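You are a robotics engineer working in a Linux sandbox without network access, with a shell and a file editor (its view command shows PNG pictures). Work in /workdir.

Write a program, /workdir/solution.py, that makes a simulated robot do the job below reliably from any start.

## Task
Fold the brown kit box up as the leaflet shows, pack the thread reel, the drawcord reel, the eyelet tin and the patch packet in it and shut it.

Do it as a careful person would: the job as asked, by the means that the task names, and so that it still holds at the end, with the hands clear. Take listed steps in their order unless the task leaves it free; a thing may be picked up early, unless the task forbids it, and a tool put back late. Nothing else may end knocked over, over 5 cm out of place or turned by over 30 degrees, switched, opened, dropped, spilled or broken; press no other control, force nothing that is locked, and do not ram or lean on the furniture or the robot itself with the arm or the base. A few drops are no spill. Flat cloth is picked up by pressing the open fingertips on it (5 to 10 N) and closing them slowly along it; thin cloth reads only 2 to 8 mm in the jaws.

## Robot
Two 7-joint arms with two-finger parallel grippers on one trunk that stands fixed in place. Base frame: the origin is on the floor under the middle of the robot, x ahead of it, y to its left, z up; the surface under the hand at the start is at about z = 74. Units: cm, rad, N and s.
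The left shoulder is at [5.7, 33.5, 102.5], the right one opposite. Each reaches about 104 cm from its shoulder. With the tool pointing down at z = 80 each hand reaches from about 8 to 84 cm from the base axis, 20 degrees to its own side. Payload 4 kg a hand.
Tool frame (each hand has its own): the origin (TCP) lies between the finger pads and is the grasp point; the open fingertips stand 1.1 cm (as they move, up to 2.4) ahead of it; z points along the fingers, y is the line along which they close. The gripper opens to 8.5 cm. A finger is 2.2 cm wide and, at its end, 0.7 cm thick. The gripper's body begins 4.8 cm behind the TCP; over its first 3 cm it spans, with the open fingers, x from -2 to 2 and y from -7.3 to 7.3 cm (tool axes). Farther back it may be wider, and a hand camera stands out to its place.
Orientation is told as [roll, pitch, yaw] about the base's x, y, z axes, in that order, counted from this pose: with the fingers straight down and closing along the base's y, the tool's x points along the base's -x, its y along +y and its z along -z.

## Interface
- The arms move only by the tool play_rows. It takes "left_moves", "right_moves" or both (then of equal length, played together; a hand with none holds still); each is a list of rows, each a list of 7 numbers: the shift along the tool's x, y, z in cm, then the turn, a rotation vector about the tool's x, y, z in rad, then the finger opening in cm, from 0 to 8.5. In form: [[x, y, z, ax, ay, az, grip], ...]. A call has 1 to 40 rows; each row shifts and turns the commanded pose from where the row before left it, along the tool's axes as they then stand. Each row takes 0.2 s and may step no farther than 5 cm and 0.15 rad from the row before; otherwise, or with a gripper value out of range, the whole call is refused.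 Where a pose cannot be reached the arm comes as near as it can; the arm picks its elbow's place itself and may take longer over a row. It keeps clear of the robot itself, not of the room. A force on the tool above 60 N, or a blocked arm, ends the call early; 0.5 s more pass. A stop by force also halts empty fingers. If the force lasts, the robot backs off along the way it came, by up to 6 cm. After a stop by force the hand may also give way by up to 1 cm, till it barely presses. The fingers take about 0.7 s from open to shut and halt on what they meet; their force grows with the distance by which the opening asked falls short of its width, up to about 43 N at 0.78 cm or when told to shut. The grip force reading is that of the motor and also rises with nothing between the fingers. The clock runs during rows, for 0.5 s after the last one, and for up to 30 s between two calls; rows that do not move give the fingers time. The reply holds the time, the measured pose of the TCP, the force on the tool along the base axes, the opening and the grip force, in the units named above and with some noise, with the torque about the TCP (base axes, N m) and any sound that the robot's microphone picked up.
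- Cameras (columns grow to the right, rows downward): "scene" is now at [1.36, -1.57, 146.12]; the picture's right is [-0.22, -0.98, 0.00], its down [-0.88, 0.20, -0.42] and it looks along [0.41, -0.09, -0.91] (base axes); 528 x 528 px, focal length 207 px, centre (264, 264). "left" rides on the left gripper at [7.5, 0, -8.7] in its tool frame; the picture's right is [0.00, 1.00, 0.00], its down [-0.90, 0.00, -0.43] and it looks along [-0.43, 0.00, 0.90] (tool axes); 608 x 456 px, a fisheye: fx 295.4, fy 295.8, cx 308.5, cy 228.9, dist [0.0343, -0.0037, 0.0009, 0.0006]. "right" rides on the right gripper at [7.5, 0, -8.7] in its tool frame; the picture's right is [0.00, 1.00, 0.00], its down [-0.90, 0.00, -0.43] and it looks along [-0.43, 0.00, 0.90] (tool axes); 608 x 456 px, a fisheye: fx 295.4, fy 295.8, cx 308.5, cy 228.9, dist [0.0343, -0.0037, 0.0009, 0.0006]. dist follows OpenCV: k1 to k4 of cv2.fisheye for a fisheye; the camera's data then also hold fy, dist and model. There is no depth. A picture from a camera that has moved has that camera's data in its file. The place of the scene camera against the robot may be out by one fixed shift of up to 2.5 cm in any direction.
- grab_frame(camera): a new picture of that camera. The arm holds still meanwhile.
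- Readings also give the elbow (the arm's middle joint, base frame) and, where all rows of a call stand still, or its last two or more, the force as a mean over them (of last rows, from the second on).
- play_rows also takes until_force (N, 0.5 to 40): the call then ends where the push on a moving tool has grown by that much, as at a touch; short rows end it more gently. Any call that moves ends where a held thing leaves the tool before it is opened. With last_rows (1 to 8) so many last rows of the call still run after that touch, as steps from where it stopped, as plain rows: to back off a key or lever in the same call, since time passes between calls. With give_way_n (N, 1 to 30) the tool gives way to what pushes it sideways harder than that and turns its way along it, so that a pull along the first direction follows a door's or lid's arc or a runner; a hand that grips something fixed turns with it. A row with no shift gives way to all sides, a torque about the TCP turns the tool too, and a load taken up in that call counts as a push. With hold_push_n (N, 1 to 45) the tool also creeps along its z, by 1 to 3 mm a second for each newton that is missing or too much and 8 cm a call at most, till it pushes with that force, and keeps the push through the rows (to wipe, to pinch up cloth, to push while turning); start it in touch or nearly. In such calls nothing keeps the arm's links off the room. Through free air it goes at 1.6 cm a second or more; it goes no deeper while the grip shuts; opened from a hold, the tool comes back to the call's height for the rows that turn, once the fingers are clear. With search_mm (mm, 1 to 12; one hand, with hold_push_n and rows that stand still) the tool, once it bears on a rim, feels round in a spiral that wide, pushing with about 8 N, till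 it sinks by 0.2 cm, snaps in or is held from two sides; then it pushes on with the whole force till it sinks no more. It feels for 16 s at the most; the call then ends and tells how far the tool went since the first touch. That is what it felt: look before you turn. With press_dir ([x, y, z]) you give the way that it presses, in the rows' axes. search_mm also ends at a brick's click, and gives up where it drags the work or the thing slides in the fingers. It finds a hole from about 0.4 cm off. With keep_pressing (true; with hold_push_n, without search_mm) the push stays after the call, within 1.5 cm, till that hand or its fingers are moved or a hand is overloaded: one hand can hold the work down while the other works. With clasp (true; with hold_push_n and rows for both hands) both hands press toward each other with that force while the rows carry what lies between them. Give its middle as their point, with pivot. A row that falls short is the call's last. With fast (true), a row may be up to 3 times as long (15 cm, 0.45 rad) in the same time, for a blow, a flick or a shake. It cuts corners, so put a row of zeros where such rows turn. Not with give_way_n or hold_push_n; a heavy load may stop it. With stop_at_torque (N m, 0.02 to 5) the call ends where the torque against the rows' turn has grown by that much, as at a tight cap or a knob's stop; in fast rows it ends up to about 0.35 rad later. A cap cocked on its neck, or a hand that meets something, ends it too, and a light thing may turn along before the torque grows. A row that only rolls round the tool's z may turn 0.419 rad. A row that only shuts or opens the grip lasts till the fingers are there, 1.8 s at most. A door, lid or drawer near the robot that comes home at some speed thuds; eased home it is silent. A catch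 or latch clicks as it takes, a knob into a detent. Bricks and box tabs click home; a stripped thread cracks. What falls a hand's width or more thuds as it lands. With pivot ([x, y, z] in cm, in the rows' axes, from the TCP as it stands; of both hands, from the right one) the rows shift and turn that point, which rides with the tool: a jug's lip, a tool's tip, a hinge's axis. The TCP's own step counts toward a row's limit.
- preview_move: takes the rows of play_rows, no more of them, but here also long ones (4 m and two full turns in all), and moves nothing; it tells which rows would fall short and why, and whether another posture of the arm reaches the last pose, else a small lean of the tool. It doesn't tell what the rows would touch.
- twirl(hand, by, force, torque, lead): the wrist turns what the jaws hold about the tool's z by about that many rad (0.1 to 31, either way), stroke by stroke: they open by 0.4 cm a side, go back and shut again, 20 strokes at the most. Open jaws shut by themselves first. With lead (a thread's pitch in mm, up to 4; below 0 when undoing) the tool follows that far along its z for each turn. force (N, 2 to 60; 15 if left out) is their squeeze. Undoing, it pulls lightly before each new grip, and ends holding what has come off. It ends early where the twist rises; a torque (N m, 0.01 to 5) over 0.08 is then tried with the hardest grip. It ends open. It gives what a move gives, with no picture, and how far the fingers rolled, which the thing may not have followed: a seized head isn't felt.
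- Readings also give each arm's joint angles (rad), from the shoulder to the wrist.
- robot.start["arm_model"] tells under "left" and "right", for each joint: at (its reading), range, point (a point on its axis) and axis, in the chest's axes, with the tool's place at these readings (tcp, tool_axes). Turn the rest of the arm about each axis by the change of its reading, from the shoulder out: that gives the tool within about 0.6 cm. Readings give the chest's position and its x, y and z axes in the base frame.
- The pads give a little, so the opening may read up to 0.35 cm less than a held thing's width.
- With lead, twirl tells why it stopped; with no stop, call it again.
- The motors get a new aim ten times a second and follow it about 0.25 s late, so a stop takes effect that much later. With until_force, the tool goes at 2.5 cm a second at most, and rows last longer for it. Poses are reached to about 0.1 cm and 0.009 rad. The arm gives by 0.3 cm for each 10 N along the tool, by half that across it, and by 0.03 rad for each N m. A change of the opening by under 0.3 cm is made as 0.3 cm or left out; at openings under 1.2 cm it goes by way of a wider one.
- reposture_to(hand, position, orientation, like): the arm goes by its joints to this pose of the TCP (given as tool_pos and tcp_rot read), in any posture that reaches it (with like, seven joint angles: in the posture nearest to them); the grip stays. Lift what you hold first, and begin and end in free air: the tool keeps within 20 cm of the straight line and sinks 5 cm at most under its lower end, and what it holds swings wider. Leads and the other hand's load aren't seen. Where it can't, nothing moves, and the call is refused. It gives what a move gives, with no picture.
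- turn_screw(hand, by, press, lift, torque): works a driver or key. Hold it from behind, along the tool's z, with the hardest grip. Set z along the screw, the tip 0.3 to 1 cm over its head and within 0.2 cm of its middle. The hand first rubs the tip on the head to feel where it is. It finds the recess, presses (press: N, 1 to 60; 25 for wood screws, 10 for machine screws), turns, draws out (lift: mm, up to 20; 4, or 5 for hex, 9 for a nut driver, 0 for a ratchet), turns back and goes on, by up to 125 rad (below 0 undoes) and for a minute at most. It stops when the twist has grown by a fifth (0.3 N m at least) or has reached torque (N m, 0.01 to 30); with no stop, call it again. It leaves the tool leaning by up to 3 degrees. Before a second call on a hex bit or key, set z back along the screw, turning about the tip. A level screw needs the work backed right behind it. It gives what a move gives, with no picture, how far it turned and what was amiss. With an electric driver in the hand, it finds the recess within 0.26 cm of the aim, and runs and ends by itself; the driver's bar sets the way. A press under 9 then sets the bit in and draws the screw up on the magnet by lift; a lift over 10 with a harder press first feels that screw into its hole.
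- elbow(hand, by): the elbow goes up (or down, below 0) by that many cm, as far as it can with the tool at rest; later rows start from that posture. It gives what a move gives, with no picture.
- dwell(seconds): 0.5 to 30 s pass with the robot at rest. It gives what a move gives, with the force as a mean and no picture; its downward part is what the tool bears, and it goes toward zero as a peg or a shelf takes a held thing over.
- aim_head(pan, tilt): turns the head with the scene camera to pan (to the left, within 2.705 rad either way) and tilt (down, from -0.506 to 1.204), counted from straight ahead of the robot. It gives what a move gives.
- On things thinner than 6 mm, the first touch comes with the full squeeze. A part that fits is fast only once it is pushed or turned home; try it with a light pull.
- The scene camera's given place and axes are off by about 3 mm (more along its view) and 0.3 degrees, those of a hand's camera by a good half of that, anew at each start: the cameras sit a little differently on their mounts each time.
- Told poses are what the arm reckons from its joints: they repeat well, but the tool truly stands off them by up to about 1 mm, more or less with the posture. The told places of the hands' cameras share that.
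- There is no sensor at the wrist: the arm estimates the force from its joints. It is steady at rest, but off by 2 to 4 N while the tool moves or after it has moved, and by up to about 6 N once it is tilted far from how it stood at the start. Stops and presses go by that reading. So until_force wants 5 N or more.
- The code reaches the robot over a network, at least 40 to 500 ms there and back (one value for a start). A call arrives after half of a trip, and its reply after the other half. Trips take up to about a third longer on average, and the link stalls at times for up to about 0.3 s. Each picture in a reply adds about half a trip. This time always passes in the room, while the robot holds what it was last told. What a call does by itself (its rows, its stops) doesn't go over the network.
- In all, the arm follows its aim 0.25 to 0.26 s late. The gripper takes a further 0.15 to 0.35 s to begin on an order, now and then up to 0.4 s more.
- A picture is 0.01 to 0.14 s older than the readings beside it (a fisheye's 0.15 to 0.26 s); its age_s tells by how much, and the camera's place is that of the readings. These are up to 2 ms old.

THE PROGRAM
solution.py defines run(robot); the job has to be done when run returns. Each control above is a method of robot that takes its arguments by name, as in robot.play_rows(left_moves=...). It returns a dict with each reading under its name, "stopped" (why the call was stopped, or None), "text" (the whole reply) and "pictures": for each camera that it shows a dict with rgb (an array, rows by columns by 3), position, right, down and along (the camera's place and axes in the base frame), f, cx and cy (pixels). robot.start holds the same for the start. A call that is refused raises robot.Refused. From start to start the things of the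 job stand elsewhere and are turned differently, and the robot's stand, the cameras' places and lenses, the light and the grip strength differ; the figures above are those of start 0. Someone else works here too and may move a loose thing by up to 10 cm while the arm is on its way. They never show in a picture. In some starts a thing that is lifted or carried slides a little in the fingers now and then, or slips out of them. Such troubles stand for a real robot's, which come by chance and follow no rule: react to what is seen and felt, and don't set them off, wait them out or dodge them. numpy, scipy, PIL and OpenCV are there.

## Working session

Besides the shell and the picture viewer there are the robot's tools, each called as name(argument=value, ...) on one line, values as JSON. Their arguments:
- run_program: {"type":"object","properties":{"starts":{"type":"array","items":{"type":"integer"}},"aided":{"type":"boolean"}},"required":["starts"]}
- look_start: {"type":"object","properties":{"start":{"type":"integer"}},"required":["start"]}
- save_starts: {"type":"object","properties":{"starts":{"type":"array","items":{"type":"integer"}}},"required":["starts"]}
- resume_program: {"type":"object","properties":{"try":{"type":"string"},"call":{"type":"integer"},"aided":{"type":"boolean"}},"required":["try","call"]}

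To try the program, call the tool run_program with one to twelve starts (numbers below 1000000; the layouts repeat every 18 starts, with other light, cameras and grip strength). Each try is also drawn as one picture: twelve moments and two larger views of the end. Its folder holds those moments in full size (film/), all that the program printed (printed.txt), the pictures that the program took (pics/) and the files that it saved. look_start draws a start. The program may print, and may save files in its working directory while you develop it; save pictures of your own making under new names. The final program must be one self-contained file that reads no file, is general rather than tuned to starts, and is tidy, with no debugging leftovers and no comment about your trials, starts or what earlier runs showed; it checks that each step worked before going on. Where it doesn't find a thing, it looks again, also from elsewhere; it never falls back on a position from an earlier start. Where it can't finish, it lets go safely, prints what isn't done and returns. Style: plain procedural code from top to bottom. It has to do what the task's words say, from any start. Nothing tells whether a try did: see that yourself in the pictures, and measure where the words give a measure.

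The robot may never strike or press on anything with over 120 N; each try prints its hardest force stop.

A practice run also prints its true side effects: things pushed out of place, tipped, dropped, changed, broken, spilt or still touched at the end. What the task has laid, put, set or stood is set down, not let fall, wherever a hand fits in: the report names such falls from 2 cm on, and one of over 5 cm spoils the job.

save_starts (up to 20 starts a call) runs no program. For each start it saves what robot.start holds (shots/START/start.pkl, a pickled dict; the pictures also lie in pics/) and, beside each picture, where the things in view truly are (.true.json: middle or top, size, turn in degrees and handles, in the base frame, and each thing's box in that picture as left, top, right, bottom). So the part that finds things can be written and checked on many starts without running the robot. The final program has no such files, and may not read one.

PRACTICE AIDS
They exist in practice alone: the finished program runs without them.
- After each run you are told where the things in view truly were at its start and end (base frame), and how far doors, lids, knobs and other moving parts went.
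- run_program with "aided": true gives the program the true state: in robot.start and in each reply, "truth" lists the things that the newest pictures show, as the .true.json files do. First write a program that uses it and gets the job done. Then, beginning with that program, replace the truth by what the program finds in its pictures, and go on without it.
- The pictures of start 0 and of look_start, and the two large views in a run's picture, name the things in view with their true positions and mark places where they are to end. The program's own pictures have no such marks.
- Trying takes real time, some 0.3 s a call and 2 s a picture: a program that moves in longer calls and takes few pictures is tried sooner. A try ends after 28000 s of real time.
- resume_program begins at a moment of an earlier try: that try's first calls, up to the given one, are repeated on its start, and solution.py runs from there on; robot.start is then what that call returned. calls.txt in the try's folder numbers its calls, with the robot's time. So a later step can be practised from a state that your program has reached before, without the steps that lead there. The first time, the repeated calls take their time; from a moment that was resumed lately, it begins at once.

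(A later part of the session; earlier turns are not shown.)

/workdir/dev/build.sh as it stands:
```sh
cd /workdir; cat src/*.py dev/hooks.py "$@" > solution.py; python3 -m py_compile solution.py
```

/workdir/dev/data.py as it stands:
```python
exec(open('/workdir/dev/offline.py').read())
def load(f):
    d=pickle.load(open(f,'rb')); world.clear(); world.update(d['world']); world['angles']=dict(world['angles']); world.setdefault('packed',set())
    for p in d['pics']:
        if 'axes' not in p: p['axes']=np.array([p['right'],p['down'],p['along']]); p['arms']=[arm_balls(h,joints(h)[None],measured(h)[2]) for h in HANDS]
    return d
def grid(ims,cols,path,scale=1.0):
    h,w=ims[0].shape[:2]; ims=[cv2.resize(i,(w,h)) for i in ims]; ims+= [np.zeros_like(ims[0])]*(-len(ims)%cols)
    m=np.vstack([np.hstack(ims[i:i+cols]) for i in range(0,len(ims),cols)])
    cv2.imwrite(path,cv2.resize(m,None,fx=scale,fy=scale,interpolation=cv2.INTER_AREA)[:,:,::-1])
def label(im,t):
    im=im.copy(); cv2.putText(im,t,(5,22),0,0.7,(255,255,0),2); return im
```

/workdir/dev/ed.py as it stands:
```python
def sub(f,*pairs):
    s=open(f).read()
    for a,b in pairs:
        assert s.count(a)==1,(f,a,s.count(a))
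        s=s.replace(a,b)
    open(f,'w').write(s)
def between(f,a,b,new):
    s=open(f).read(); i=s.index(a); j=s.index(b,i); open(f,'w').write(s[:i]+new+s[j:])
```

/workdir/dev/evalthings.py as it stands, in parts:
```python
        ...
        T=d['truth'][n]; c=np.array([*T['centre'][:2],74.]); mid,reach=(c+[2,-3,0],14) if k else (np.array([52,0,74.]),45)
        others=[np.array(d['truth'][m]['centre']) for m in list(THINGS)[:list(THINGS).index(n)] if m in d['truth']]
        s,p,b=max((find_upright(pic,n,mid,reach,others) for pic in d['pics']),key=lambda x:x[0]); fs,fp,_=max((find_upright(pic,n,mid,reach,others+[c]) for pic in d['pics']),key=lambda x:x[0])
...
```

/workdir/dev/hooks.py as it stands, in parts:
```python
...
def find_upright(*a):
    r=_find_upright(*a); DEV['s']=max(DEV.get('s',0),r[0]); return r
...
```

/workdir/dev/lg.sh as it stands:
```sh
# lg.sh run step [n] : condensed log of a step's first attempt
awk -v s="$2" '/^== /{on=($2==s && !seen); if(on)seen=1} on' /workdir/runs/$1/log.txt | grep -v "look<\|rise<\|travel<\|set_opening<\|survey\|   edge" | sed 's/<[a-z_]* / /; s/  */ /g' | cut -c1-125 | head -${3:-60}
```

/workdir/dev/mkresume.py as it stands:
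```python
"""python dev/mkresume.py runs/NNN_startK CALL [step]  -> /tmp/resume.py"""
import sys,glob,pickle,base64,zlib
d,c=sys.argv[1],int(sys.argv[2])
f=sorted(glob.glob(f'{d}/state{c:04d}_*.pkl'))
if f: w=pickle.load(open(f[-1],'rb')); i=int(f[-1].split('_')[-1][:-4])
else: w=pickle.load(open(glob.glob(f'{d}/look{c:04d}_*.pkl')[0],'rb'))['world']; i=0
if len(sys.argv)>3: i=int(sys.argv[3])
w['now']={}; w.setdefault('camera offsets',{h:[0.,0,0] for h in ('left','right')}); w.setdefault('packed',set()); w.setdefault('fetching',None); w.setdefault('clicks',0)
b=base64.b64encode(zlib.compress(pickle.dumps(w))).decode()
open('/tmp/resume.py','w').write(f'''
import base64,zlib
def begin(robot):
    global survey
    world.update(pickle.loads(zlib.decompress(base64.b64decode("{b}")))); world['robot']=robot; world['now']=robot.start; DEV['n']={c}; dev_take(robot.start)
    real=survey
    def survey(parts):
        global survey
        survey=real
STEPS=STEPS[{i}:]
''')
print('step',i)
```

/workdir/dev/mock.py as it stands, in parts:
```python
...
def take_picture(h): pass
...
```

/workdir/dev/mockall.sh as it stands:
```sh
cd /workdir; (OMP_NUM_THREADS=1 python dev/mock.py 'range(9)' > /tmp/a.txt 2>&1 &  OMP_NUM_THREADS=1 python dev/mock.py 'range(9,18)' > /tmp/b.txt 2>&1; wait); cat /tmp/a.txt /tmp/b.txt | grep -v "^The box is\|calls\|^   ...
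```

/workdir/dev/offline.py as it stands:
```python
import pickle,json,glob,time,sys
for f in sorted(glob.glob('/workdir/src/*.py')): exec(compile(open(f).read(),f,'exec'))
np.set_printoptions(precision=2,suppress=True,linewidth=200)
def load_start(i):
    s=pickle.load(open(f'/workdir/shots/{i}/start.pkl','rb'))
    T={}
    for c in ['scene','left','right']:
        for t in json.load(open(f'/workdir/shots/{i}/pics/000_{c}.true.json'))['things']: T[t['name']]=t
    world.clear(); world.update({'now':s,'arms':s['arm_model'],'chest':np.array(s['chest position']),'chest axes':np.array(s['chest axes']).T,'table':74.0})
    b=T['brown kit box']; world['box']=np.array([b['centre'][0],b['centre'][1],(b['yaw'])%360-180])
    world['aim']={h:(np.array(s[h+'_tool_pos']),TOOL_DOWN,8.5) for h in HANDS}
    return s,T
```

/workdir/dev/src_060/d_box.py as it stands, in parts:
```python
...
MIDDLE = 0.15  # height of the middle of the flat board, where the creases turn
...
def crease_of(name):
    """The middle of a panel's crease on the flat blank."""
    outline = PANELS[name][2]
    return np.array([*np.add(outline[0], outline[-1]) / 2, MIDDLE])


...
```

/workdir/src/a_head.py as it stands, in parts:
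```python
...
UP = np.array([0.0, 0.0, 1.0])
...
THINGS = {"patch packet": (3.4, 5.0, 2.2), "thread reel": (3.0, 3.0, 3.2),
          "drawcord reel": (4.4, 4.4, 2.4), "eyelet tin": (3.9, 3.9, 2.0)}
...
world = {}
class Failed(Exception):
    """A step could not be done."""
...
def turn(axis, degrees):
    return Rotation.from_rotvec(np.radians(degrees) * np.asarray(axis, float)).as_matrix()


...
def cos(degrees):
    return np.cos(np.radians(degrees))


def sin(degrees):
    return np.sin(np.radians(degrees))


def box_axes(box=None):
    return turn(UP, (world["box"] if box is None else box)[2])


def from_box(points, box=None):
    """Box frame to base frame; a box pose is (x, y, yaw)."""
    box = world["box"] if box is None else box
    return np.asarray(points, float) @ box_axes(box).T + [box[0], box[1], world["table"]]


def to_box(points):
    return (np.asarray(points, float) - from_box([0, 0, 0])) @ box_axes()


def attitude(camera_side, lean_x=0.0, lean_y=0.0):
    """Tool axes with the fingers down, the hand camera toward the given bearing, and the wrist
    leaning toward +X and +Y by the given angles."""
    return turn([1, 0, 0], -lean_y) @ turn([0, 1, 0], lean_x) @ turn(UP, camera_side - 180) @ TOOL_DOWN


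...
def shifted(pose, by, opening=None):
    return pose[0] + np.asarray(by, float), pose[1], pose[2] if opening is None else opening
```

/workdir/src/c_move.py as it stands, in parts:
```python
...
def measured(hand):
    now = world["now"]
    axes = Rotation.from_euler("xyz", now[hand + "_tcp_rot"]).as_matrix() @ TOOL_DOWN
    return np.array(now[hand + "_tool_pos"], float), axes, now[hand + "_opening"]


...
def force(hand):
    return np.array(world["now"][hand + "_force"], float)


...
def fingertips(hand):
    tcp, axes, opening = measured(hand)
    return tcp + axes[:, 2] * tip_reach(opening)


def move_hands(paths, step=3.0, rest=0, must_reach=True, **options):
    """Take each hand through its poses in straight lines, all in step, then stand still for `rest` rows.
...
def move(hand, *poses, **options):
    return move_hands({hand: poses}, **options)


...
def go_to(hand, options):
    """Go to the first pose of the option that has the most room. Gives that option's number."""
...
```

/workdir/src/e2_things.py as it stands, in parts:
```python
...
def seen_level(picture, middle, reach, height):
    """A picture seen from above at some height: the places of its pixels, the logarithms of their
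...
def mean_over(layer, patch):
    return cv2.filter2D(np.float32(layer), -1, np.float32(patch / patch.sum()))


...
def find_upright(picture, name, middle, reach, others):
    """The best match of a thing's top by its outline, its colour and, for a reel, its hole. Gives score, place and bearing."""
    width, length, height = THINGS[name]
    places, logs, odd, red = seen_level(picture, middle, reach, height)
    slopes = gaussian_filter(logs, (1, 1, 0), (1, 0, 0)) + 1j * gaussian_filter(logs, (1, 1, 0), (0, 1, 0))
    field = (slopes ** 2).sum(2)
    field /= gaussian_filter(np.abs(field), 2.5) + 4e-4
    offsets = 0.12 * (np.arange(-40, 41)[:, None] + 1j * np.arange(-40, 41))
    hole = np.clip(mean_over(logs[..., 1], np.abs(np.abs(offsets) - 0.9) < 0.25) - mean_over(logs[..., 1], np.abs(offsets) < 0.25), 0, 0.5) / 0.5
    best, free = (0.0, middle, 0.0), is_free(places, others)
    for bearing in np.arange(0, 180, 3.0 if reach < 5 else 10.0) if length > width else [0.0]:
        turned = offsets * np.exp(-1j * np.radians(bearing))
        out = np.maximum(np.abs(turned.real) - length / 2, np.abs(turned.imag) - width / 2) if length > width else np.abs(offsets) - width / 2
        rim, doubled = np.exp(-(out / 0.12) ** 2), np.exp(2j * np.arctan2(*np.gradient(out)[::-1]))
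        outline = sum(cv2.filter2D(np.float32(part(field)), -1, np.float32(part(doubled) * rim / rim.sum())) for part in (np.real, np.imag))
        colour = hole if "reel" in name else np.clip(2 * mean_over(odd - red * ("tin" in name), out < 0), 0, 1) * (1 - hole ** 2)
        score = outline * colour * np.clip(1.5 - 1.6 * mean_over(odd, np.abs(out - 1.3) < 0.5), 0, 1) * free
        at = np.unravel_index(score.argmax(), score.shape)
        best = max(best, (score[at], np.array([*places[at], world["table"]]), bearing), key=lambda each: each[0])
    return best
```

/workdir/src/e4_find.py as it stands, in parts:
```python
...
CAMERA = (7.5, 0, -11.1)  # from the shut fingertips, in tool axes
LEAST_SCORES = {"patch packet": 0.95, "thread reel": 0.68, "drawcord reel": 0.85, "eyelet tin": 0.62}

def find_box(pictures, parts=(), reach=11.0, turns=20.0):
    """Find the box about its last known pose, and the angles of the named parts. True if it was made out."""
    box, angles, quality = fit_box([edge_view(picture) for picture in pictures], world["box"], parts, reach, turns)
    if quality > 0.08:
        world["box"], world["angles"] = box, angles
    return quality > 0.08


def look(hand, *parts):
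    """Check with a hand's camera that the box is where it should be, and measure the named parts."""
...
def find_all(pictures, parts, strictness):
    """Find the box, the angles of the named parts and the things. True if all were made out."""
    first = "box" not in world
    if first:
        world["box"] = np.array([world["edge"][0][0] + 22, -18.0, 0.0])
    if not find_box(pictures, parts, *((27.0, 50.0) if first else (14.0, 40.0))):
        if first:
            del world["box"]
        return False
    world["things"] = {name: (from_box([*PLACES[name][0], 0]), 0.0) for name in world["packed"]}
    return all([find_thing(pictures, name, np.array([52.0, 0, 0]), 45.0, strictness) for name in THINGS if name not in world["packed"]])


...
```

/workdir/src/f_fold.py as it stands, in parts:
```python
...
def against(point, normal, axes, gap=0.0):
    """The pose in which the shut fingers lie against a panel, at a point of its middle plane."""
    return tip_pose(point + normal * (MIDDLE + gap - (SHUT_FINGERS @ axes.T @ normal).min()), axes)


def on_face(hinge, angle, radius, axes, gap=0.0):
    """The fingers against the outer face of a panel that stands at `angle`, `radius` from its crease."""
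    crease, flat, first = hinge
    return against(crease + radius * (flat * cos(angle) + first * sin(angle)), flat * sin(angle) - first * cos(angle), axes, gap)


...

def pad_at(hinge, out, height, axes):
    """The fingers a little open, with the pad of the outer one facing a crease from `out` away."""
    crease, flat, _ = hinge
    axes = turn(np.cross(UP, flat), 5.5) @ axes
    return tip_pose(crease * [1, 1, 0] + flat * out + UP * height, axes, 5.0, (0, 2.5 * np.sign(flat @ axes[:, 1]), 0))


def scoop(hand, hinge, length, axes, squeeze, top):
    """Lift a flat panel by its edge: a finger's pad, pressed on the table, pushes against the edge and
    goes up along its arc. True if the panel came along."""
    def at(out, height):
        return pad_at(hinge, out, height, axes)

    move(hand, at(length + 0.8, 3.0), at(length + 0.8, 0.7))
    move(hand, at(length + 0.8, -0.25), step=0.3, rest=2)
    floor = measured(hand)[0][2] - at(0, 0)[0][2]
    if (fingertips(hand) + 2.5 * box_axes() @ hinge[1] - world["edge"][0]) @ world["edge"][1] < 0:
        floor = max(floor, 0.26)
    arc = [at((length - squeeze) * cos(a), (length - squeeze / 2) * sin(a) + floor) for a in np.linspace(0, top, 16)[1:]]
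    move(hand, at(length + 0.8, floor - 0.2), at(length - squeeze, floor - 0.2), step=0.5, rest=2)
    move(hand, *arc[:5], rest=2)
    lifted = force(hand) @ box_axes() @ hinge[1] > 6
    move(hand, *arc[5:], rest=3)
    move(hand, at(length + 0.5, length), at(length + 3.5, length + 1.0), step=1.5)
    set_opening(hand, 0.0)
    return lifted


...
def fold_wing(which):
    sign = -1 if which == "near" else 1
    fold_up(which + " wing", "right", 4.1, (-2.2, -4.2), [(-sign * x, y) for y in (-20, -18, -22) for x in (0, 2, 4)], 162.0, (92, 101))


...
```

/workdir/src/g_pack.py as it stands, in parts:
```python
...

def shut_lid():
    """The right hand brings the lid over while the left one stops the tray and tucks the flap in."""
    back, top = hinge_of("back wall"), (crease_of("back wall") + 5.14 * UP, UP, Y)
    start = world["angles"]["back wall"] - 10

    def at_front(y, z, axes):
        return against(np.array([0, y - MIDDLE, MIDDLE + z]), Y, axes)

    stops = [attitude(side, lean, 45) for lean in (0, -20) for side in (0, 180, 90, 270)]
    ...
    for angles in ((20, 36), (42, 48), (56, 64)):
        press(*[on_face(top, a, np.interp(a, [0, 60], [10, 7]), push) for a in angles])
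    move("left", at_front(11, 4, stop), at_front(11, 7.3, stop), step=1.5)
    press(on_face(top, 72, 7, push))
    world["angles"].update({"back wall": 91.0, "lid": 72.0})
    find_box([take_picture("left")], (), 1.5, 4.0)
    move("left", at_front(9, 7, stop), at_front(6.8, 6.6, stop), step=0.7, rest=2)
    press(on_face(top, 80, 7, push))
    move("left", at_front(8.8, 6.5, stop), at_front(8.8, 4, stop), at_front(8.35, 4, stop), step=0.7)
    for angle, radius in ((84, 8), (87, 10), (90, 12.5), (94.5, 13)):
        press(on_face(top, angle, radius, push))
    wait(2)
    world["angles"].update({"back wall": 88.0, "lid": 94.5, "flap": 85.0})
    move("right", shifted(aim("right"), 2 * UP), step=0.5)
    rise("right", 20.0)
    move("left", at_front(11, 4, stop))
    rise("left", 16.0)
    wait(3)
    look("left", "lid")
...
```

```bash
cd /workdir; cat > /tmp/tin.py <<'E'
exec(open('/workdir/dev/data.py').read())
for f in sorted(glob.glob('runs/06[2-7]*/look*_thing.pkl')):
    d=load(f); n=d['name']
    if n not in ('eyelet tin','patch packet') or n not in d['truth']: continue
    c=np.array([*d['truth'][n]['centre'][:2],74.]); p=d['pics'][0]
    places,logs,odd,red=seen_level(p,c,4.9,THINGS[n][2]); r=np.linalg.norm(places-c[:2],axis=-1)
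    s=find_upright(p,n,c,4.9,[])[0]
    ins=r<1.6; out=(r>3.0)&(r<3.8)
    warm=logs[...,0]-logs[...,2]; rd=logs[...,0]-logs[...,1]
    print(f[5:-10],n[:5],f"s{s:.2f} odd{odd[ins].mean():.2f} red{red[ins].mean():.2f} oddout{odd[out].mean():.2f} warm {np.median(warm[ins]):.2f}/{np.median(warm[out]):.2f} rd {np.median(rd[ins]):.2f}/{np.median(rd[out]):.2f} G {np.median(logs[...,1][ins]):.2f}/{np.median(logs[...,1][out]):.2f}")
E
python /tmp/tin.py
```

```text
065_start3/look0326 patch s1.70 odd0.88 red0.99 oddout0.07 warm 0.92/0.45 rd 0.82/0.20 G 4.43/5.09
065_start3/look0345 patch s1.70 odd0.86 red0.98 oddout0.07 warm 0.92/0.45 rd 0.82/0.20 G 4.44/5.09
065_start3/look0364 patch s1.71 odd0.89 red0.99 oddout0.07 warm 0.93/0.45 rd 0.83/0.20 G 4.46/5.13
065_start3/look0383 patch s1.71 odd0.87 red0.98 oddout0.07 warm 0.91/0.45 rd 0.82/0.20 G 4.40/5.07
066_start3/look0326 patch s1.65 odd0.89 red0.99 oddout0.07 warm 0.89/0.43 rd 0.81/0.19 G 4.55/5.20
066_start3/look0337 patch s1.62 odd0.91 red0.99 oddout0.08 warm 1.08/0.43 rd 0.94/0.19 G 4.23/4.69
066_start3/look0368 eyele s0.89 odd0.81 red0.27 oddout0.00 warm 1.44/0.43 rd 0.19/0.18 G 5.14/5.25
066_start3/look0379 eyele s1.89 odd0.28 red0.00 oddout0.03 warm 0.71/0.41 rd 0.10/0.18 G 5.37/4.71
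067_start22/look0470 patch s1.44 odd0.89 red0.99 oddout0.00 warm 0.73/0.40 rd 0.66/0.19 G 4.74/5.22
067_start22/look0488 patch s1.58 odd0.91 red1.00 oddout0.09 warm 1.18/0.47 rd 0.99/0.20 G 4.39/5.23
067_start22/look0499 patch s1.46 odd0.89 red0.99 oddout0.04 warm 1.17/0.46 rd 0.98/0.21 G 4.34/4.80
067_start22/look0530 eyele s1.02 odd0.81 red0.21 oddout0.00 warm 1.37/0.46 rd 0.19/0.20 G 5.29/5.28
067_start22/look0541 eyele s1.40 odd0.57 red0.19 oddout0.06 warm 1.16/0.43 rd 0.18/0.19 G 5.26/4.76
067_start25/look0272 patch s1.39 odd0.96 red1.00 oddout0.02 warm 1.10/0.48 rd 0.91/0.21 G 4.51/5.34
067_start25/look0283 patch s1.35 odd0.86 red0.98 oddout0.02 warm 0.92/0.47 rd 0.79/0.19 G 4.63/4.89
067_start25/look0314 eyele s0.28 odd0.69 red0.48 oddout0.00 warm 1.43/0.48 rd 0.16/0.20 G 5.43/5.40
067_start25/look0329 eyele s0.92 odd0.31 red0.02 oddout0.00 warm 0.73/0.38 rd 0.02/0.14 G 5.58/5.46
067_start25/look0349 eyele s0.74 odd0.82 red0.21 oddout0.00 warm 1.57/0.52 rd 0.19/0.21 G 5.27/5.24
067_start25/look0360 eyele s1.06 odd0.87 red0.02 oddout0.10 warm 1.59/0.47 rd 0.20/0.20 G 5.33/4.84
067_start27/look0322 patch s1.41 odd0.91 red1.00 oddout0.01 warm 1.02/0.48 rd 0.88/0.21 G 4.57/5.27
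067_start27/look0333 patch s1.36 odd0.87 red0.99 oddout0.00 warm 1.08/0.47 rd 0.91/0.20 G 4.41/4.94
067_start27/look0381 eyele s0.79 odd0.82 red0.21 oddout0.00 warm 1.49/0.51 rd 0.20/0.22 G 5.21/5.15
067_start27/look0392 eyele s1.59 odd0.79 red0.09 oddout0.00 warm 1.34/0.46 rd 0.19/0.20 G 5.33/4.74
067_start35/look0272 patch s1.43 odd0.91 red0.99 oddout0.01 warm 1.14/0.58 rd 0.96/0.27 G 4.44/5.15
067_start35/look0283 patch s1.40 odd0.80 red0.93 oddout0.01 warm 1.08/0.57 rd 0.90/0.25 G 4.60/4.97
067_start35/look0314 eyele s0.93 odd0.80 red0.27 oddout0.00 warm 1.54/0.60 rd 0.26/0.27 G 5.15/5.21
067_start35/look0325 eyele s1.91 odd0.50 red0.00 oddout0.04 warm 0.98/0.56 rd 0.17/0.26 G 5.42/4.80
```

```bash
cd /workdir; cat > /tmp/e.py <<'E'
exec(open('dev/ed.py').read())
sub('src/e2_things.py',
('''        colour = hole if "reel" in name else np.clip(2 * mean_over(odd - red * ("tin" in name), out < 0), 0, 1) * (1 - hole ** 2)
''','''        colour = hole if "reel" in name else np.clip(2 * mean_over(odd, out < 0), 0, 1) * (1 - hole ** 2)
        if "tin" in name:
            colour = colour * np.clip(2.6 - 3.2 * mean_over(red, out < 0), 0, 1)
'''))
sub('src/f_fold.py',
('''def pad_at(hinge, out, height, axes):''','''def pad_at(hinge, out, height, axes, lean=5.5):'''),
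('''    axes = turn(np.cross(UP, flat), 5.5) @ axes''','''    axes = turn(np.cross(UP, flat), lean) @ axes'''),
('''    goes up along its arc. True if the panel came along."""
    def at(out, height):
        return pad_at(hinge, out, height, axes)
''','''    goes up along its arc. True if the panel came along."""
    overhangs = (from_box(hinge[0] + length * hinge[1]) - world["edge"][0]) @ world["edge"][1] < 0

    def at(out, height):
        return pad_at(hinge, out, height, axes, 9.0 if overhangs else 5.5)
'''),
('''    floor = measured(hand)[0][2] - at(0, 0)[0][2]
    if (fingertips(hand) + 2.5 * box_axes() @ hinge[1] - world["edge"][0]) @ world["edge"][1] < 0:
        floor = max(floor, 0.26)
''','''    floor = max(measured(hand)[0][2] - at(0, 0)[0][2], 0.02 if overhangs else -0.25)
'''),
('''162.0, (92, 101))''','''165.0, (89, 104))'''))
between('src/g_pack.py','def shut_lid():','''    move("left", at_front(8.8, 6.5, stop)''','''def on_lid(wall, lid, radius, axes, gap=0.0):
    """The fingers against the lid's outer face, with the back wall and the lid at the given angles."""
    along, across = UP * sin(wall) - Y * cos(wall), Y * sin(wall) + UP * cos(wall)
    return on_face((crease_of("back wall") + 5.14 * along, along, across), lid, radius, axes, gap)


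def shut_lid():
    """The right hand brings the lid over while the left one stops the tray and tucks the flap in."""
    start, bent = world["angles"]["back wall"] - 10, world["angles"]["lid"]

    def at_front(y, z, axes):
        return against(np.array([0, y - MIDDLE, MIDDLE + z]), Y, axes)

    def press(*poses):
        move("right", *poses, step=0.6, rest=2)
        if np.linalg.norm(force("right")) > 16:
            raise Failed("the lid caught on the box's rim")

    stops = [attitude(side, lean, 45) for lean in (0, -20) for side in (0, 180, 90, 270)]
    pushes = [attitude(side, lean, -45) for lean in (0, -20, 20) for side in (0, 180)]
    stop_options = [[at_front(10, 12, axes), at_front(8.3, 4, axes), at_front(6.2, 6.6, axes)] for axes in stops]
    push_options = [[shifted(on_lid(start, 0, 13.4, axes, 3), 10 * UP - 6 * box_axes() @ Y), on_lid(start, 0, 13.4, axes),
                     on_lid(92, 0, 9.9, axes), on_lid(90, 75, 7, axes), on_lid(90, 93, 13, axes)] for axes in pushes]
    stop = stops[go_to("left", stop_options)]
    push = pushes[go_to("right", push_options)]
    look("left")

    move("left", at_front(9.5, 4, stop), at_front(8.35, 4, stop), step=1.5)
    move("right", on_lid(start, bent, 15.9, push, 3), on_lid(start, bent, 13.4, push))
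    move("right", *[on_lid(a, bent, np.interp(a, [60, 92], [13.4, 9.9]), push) for a in np.linspace(start, 92, 13)], step=1.5)
    for angles in ((20, 36), (42, 48), (56, 64)):
        press(*[on_lid(90, max(a, min(bent, 64)), np.interp(a, [0, 60], [10, 7]), push) for a in angles])

    # The flap is held in, past square, until its edge is below the top of the front wall.
    for depth in (6.25, 5.85, 5.5):
        move("left", at_front(11, to_box(fingertips("left"))[2] - 0.2, stop), at_front(11, 7.3, stop), step=1.5)
        press(on_lid(90, 71, 7, push))
        world["angles"].update({"back wall": 91.0, "lid": 71.0})
        find_box([take_picture("left")], (), 1.5, 4.0)
        move("left", at_front(9, 7, stop), at_front(depth, 6.6, stop), step=0.7, rest=2)
        free = force("right")
        move("right", on_lid(90, 78, 7, push), step=0.4, rest=2)
        if np.linalg.norm(force("right") - free) < 9:
            break
        move("right", on_lid(90, 68, 7, push), step=0.6)
    else:
        raise Failed("the flap caught on the front wall")
    move_hands({"left": [at_front(depth + 0.55, 6.55, stop)], "right": [on_lid(90, 81, 7, push)]}, step=0.3)
''')
sub('src/g_pack.py',('press(on_face(top, angle, radius, push))','press(on_lid(90, angle, radius, push))'))
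E
cat dev/ed.py; python /tmp/e.py; sed -n '/^def shut_lid/,$p' src/g_pack.py | tail -22; (python dev/evalthings.py 0 > /tmp/t0 &  python dev/evalthings.py 1 > /tmp/t1; wait); cut -c1-150 /tmp/t0 /tmp/t1
```

```text
def sub(f,*pairs):
    s=open(f).read()
    for a,b in pairs:
        assert s.count(a)==1,(f,a,s.count(a))
        s=s.replace(a,b)
    open(f,'w').write(s)
def between(f,a,b,new):
    s=open(f).read(); i=s.index(a); j=s.index(b,i); open(f,'w').write(s[:i]+new+s[j:])
        move("left", at_front(9, 7, stop), at_front(depth, 6.6, stop), step=0.7, rest=2)
        free = force("right")
        move("right", on_lid(90, 78, 7, push), step=0.4, rest=2)
        if np.linalg.norm(force("right") - free) < 9:
            break
        move("right", on_lid(90, 68, 7, push), step=0.6)
    else:
        raise Failed("the flap caught on the front wall")
    move_hands({"left": [at_front(depth + 0.55, 6.55, stop)], "right": [on_lid(90, 81, 7, push)]}, step=0.3)
    move("left", at_front(8.8, 6.5, stop), at_front(8.8, 4, stop), at_front(8.35, 4, stop), step=0.7)
    for angle, radius in ((84, 8), (87, 10), (90, 12.5), (94.5, 13)):
        press(on_lid(90, angle, radius, push))
    wait(2)
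    world["angles"].update({"back wall": 88.0, "lid": 94.5, "flap": 85.0})
    move("right", shifted(aim("right"), 2 * UP), step=0.5)
    rise("right", 20.0)
    move("left", at_front(11, 4, stop))
    rise("left", 16.0)
    wait(3)
    look("left", "lid")
    if world["angles"]["back wall"] + world["angles"]["lid"] < 174:
        raise Failed("the lid did not stay shut")
   059_start6/look0147_all eyelet tin 0.84 0.51 [33.64 10.68] 1.0 0
   060_start13/look0006_all eyelet tin 0.92 0.37 [ 71.2 -45. ] 0.9 0
   060_start13/look0047_all eyelet tin 0.87 0.44 [ 35.92 -29.28] 1.0 0
   060_start13/look0072_all eyelet tin 0.89 0.46 [ 35.8  -29.52] 1.0 0
   060_start6/look0197_all eyelet tin 0.86 0.41 [19.84 23.28] 1.0 0
patch packet 47 true [1.15 1.18 1.3 ] false [0.76 0.87] err [0.16 0.73] 5.0
thread reel 47 true [0.77 1.33 1.63] false [0.41 0.57] err [0.11 0.54] 0.0
drawcord reel 47 true [1.42 1.61 1.68] false [0.46 0.74] err [0.18 0.34] 0.0
eyelet tin 47 true [0.77 0.79 0.9 ] false [0.44 0.56] err [0.18 1.05] 0.0
   061_start2/look0285_thing patch packet 1.25 0.89 [65.46 -7.26] 0.1 0
   067_start25/look0272_thing patch packet 1.31 1.31 [59.56  7.26] 16.0 0
patch packet 23 true [1.11 1.22 1.38] false [0.69 1.31] err [ 0.2  15.96] 86.0
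thread reel 19 true [1.74 1.78 1.98] false [0.33 0.59] err [0.2  0.37] 0.0
drawcord reel 19 true [1.06 1.11 1.35] false [0.3  0.37] err [0.2  0.57] 0.0
eyelet tin 20 true [0.78 0.83 1.01] false [0.44 0.62] err [0.2  0.66] 0.0
```

```bash
cd /workdir; grep -n "overhangs\|165.0\|def on_lid\|2.6 - 3.2" src/*.py | cut -c1-140
cat > /tmp/e.py <<'E'
exec(open('dev/ed.py').read())
sub('src/e4_find.py',
('''LEAST_SCORES = {"patch packet": 0.95, "thread reel": 0.68, "drawcord reel": 0.85, "eyelet tin": 0.62}''',
 '''# The least score of a match with each thing, the most distinctive thing first.
LEAST_SCORES = {"drawcord reel": 0.9, "patch packet": 0.95, "thread reel": 0.68, "eyelet tin": 0.62}'''),
('''for name in THINGS if name not in world["packed"]])''','''for name in LEAST_SCORES if name not in world["packed"]])'''))
sub('dev/evalthings.py',('list(THINGS)[:list(THINGS).index(n)]','list(LEAST_SCORES)[:list(LEAST_SCORES).index(n)]'))
E
python /tmp/e.py; (python dev/evalthings.py 0 > /tmp/t0 &  python dev/evalthings.py 1 > /tmp/t1; wait); grep -v "eyelet tin 0" /tmp/t0 /tmp/t1 | cut -c1-150; sh dev/mockall.sh 2>&1 | tail -8 | cut -c1-160
```

```text
src/e2_things.py:47:            colour = colour * np.clip(2.6 - 3.2 * mean_over(red, out < 0), 0, 1)
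src/f_fold.py:94:    overhangs = (from_box(hinge[0] + length * hinge[1]) - world["edge"][0]) @ world["edge"][1] < 0
src/f_fold.py:97:        return pad_at(hinge, out, height, axes, 9.0 if overhangs else 5.5)
src/f_fold.py:101:    floor = max(measured(hand)[0][2] - at(0, 0)[0][2], 0.02 if overhangs else -0.25)
src/f_fold.py:403:    fold_up(which + " wing", "right", 4.1, (-2.2, -4.2), [(-sign * x, y) for y in (-20, -18, -22) for x in (0, 2, 4)], 165
src/g_pack.py:58:def on_lid(wall, lid, radius, axes, gap=0.0):
Still running in the background as job /tmp/bash_jobs.1000/ea8d007d942a (pid 10474).
```

```bash
cd /workdir; tail -n +8 /tmp/bash_jobs.1000/ea8d007d942a/stdout; cat /tmp/bash_jobs.1000/ea8d007d942a/stderr; python dev/mkresume.py runs/067_start25 360; sh dev/build.sh /tmp/resume.py
```

```text
/tmp/t0:patch packet 47 true [1.15 1.18 1.3 ] false [0.76 0.87] err [0.16 0.73] 5.0
/tmp/t0:thread reel 47 true [0.77 1.33 1.63] false [0.41 0.57] err [0.11 0.54] 0.0
/tmp/t0:drawcord reel 47 true [1.42 1.61 1.68] false [0.46 0.74] err [0.18 0.34] 0.0
/tmp/t0:eyelet tin 47 true [0.77 0.79 0.9 ] false [0.44 0.56] err [0.18 1.05] 0.0
/tmp/t1:   061_start2/look0285_thing patch packet 1.25 0.89 [65.46 -7.26] 0.1 0
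/tmp/t1:   067_start25/look0272_thing patch packet 1.31 1.31 [59.56  7.26] 16.0 0
/tmp/t1:patch packet 23 true [1.11 1.22 1.38] false [0.69 1.31] err [ 0.2  15.96] 86.0
/tmp/t1:thread reel 19 true [1.74 1.78 1.98] false [0.33 0.59] err [0.2  0.37] 0.0
/tmp/t1:drawcord reel 19 true [1.06 1.11 1.35] false [0.32 0.39] err [0.2  0.57] 0.0
/tmp/t1:eyelet tin 20 true [0.78 0.83 1.01] false [0.44 0.62] err [0.2  0.66] 0.0
1      ! sweep -0.0 travel<park<make_way
step 14
```

resume_program(try="067_start25", call=360, aided=true)

```text
start 25: the program ran to its end; ended at 1112 s after 29 calls; force stops 0; side effects: none; picture: runs/068_start25/film.png
truly, at the start (base frame, cm): brown kit box middle [40.2, -17.4, 74.1], turned -172.0 degrees; thread reel middle [31.8, 6.1, 75.6], turned 67.0 degrees; brown kit box inside top [40.2, -17.6, 74.3], turned -172.0 degrees; drawcord reel middle [47.2, 15.9, 75.2], turned 76.0 degrees; eyelet tin middle [34.1, 19.2, 75.0], turned -105.0 degrees; patch packet middle [43.6, 7.1, 75.1], turned -86.0 degrees; brown kit box left back ear middle [51.9, -26.5, 74.1], turned to 0.0 degrees (shut 90.0, open 0.0); brown kit box left lid wing middle [52.4, -37.1, 74.1], turned to 0.0 degrees (shut 90.0, open 0.0); brown kit box back wall middle [41.8, -28.0, 74.1], turned to -0.0 degrees (shut 90.0, open 0.0); brown kit box lid middle [43.2, -38.1, 74.1], turned to 0.0 degrees (shut 90.0, open 0.0); brown kit box left side middle [50.3, -15.9, 74.1], turned to -0.0 degrees (shut 90.0, open 0.0); leaflet middle [73.7, -16.3, 87.3], turned -103.0 degrees; brown kit box lid flap middle [44.6, -47.7, 74.1], turned to 0.0 degrees (shut 90.0, open 0.0); red long-sleeved top middle [64.1, 34.3, 76.4], its own corners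 (two of the hem, then the upper outer ends) [[65.4, 43.9, 74.5], [72.9, 25.7, 74.3], [66.6, 30.0, 74.8], [58.6, 33.7, 74.3]], the middle of its top edge [70.7, 36.7, 74.1], 20% lying open; brown kit box right lid wing middle [34.2, -39.7, 74.1], turned to 0.0 degrees (shut 90.0, open 0.0); brown kit box right back ear middle [31.7, -29.4, 74.1], turned to 0.0 degrees (shut 90.0, open 0.0)
truly, at the end (base frame, cm): brown kit box middle [41.0, -17.2, 74.1], turned -172.0 degrees; brown kit box inside top [41.0, -17.4, 74.3], turned -172.0 degrees; brown kit box lid middle [41.1, -17.9, 79.3], turned to 92.3 degrees (shut 90.0, open 0.0); brown kit box wall top middle [39.8, -9.4, 79.2], turned to 91.0 degrees (shut 90.0, open 0.0); brown kit box lid flap middle [39.9, -10.2, 77.2], turned to 87.3 degrees (shut 90.0, open 0.0); brown kit box inner wall middle [39.9, -9.8, 76.7], turned to 88.2 degrees (shut 90.0, open 0.0); brown kit box front wall middle [39.8, -9.1, 76.7], turned to 89.5 degrees (shut 90.0, open 0.0); brown kit box right lid wing middle [34.0, -18.6, 77.3], turned to 93.1 degrees (shut 90.0, open 0.0); brown kit box left lid wing middle [48.1, -16.5, 77.3], turned to 90.9 degrees (shut 90.0, open 0.0); brown kit box right side middle [33.4, -18.3, 76.7], turned to 90.7 degrees (shut 90.0, open 0.0); brown kit box left side middle [48.5, -16.1, 76.7], turned to 90.2 degrees (shut 90.0, open 0.0); brown kit box back wall middle [42.2, -25.4, 76.7], turned to 87.5 degrees (shut 90.0, open 0.0); brown kit box left back ear middle [46.8, -24.2, 76.7], turned to 89.5 degrees (shut 90.0, open 0.0); leaflet middle [73.7, -16.3, 87.3], turned -103.0 degrees
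truly, parts that move: brown kit box left back ear turns from 90 (shut) to 0 (open) degrees: 0 at the start, -66.8 to 147.8 on the way, 89.5 at the end; brown kit box left lid wing turns from 90 (shut) to 0 (open) degrees: 0 at the start, 0 to 154.3 on the way, 90.9 at the end; brown kit box back wall turns from 90 (shut) to 0 (open) degrees: -0 at the start, -0 to 91.2 on the way, 87.5 at the end; brown kit box lid turns from 90 (shut) to 0 (open) degrees: 0 at the start, 0 to 92.3 on the way, 92.3 at the end; brown kit box left side turns from 90 (shut) to 0 (open) degrees: -0 at the start, -0 to 157.4 on the way, 90.2 at the end; brown kit box lid flap turns from 90 (shut) to 0 (open) degrees: 0 at the start, 0 to 120.5 on the way, 87.3 at the end; brown kit box right lid wing turns from 90 (shut) to 0 (open) degrees: 0 at the start, 0 to 157.8 on the way, 93.1 at the end; brown kit box right back ear turns from 90 (shut) to 0 (open) degrees: 0 at the start, -68.6 to 155.9 on the way, 90 at the end
The box is folded, packed and shut.
```

```bash
cd /workdir; sh dev/lg.sh 068_start25 14 60 | sed 's/ \(patch\|thread\|drawcord\|eyelet\)=.*//' | cut -c1-100 | sed -n '9,18p'; sh dev/build.sh; cp -r src old/src_068
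```

```text
#371 shut_lid l[ 0.1 11.5 7.5] F[ 0 0 -1]
#372 press r[-0. -1.7 8. ] F[-3 0 0] Fbe=90 Lid=69
#373 shut_lid left
 box [ 40.49 -17.38 8.55] q0.19 err[-1.28 0.08 -0.44] OFF {}
#374 shut_lid l[0. 6.7 6.8] F[ 0 4 -2] Fl=105
#375 shut_lid r[ 0.1 -1.5 7.4] F[-2 -1 4] Lid=75 Fl=106 box=[ 41. -17.5 8.1]
#376 shut_lid l[0. 7.2 6.7] F[-1 3 -1]r[ 0. -1.4 7. ] F[-3 -1 3] Lid=79 Fl=97
#377 shut_lid l[0. 8.8 4.2] F[0 1 0] Lid=80
#378 press r[-0. -0.3 6.6] F[-2 0 0] Lid=83 Fl=95 box=[ 40.9 -17.1 8.2]
#379 press r[-0. 1.8 6.3] F[-2 1 0] Lid=86 Fl=93
```

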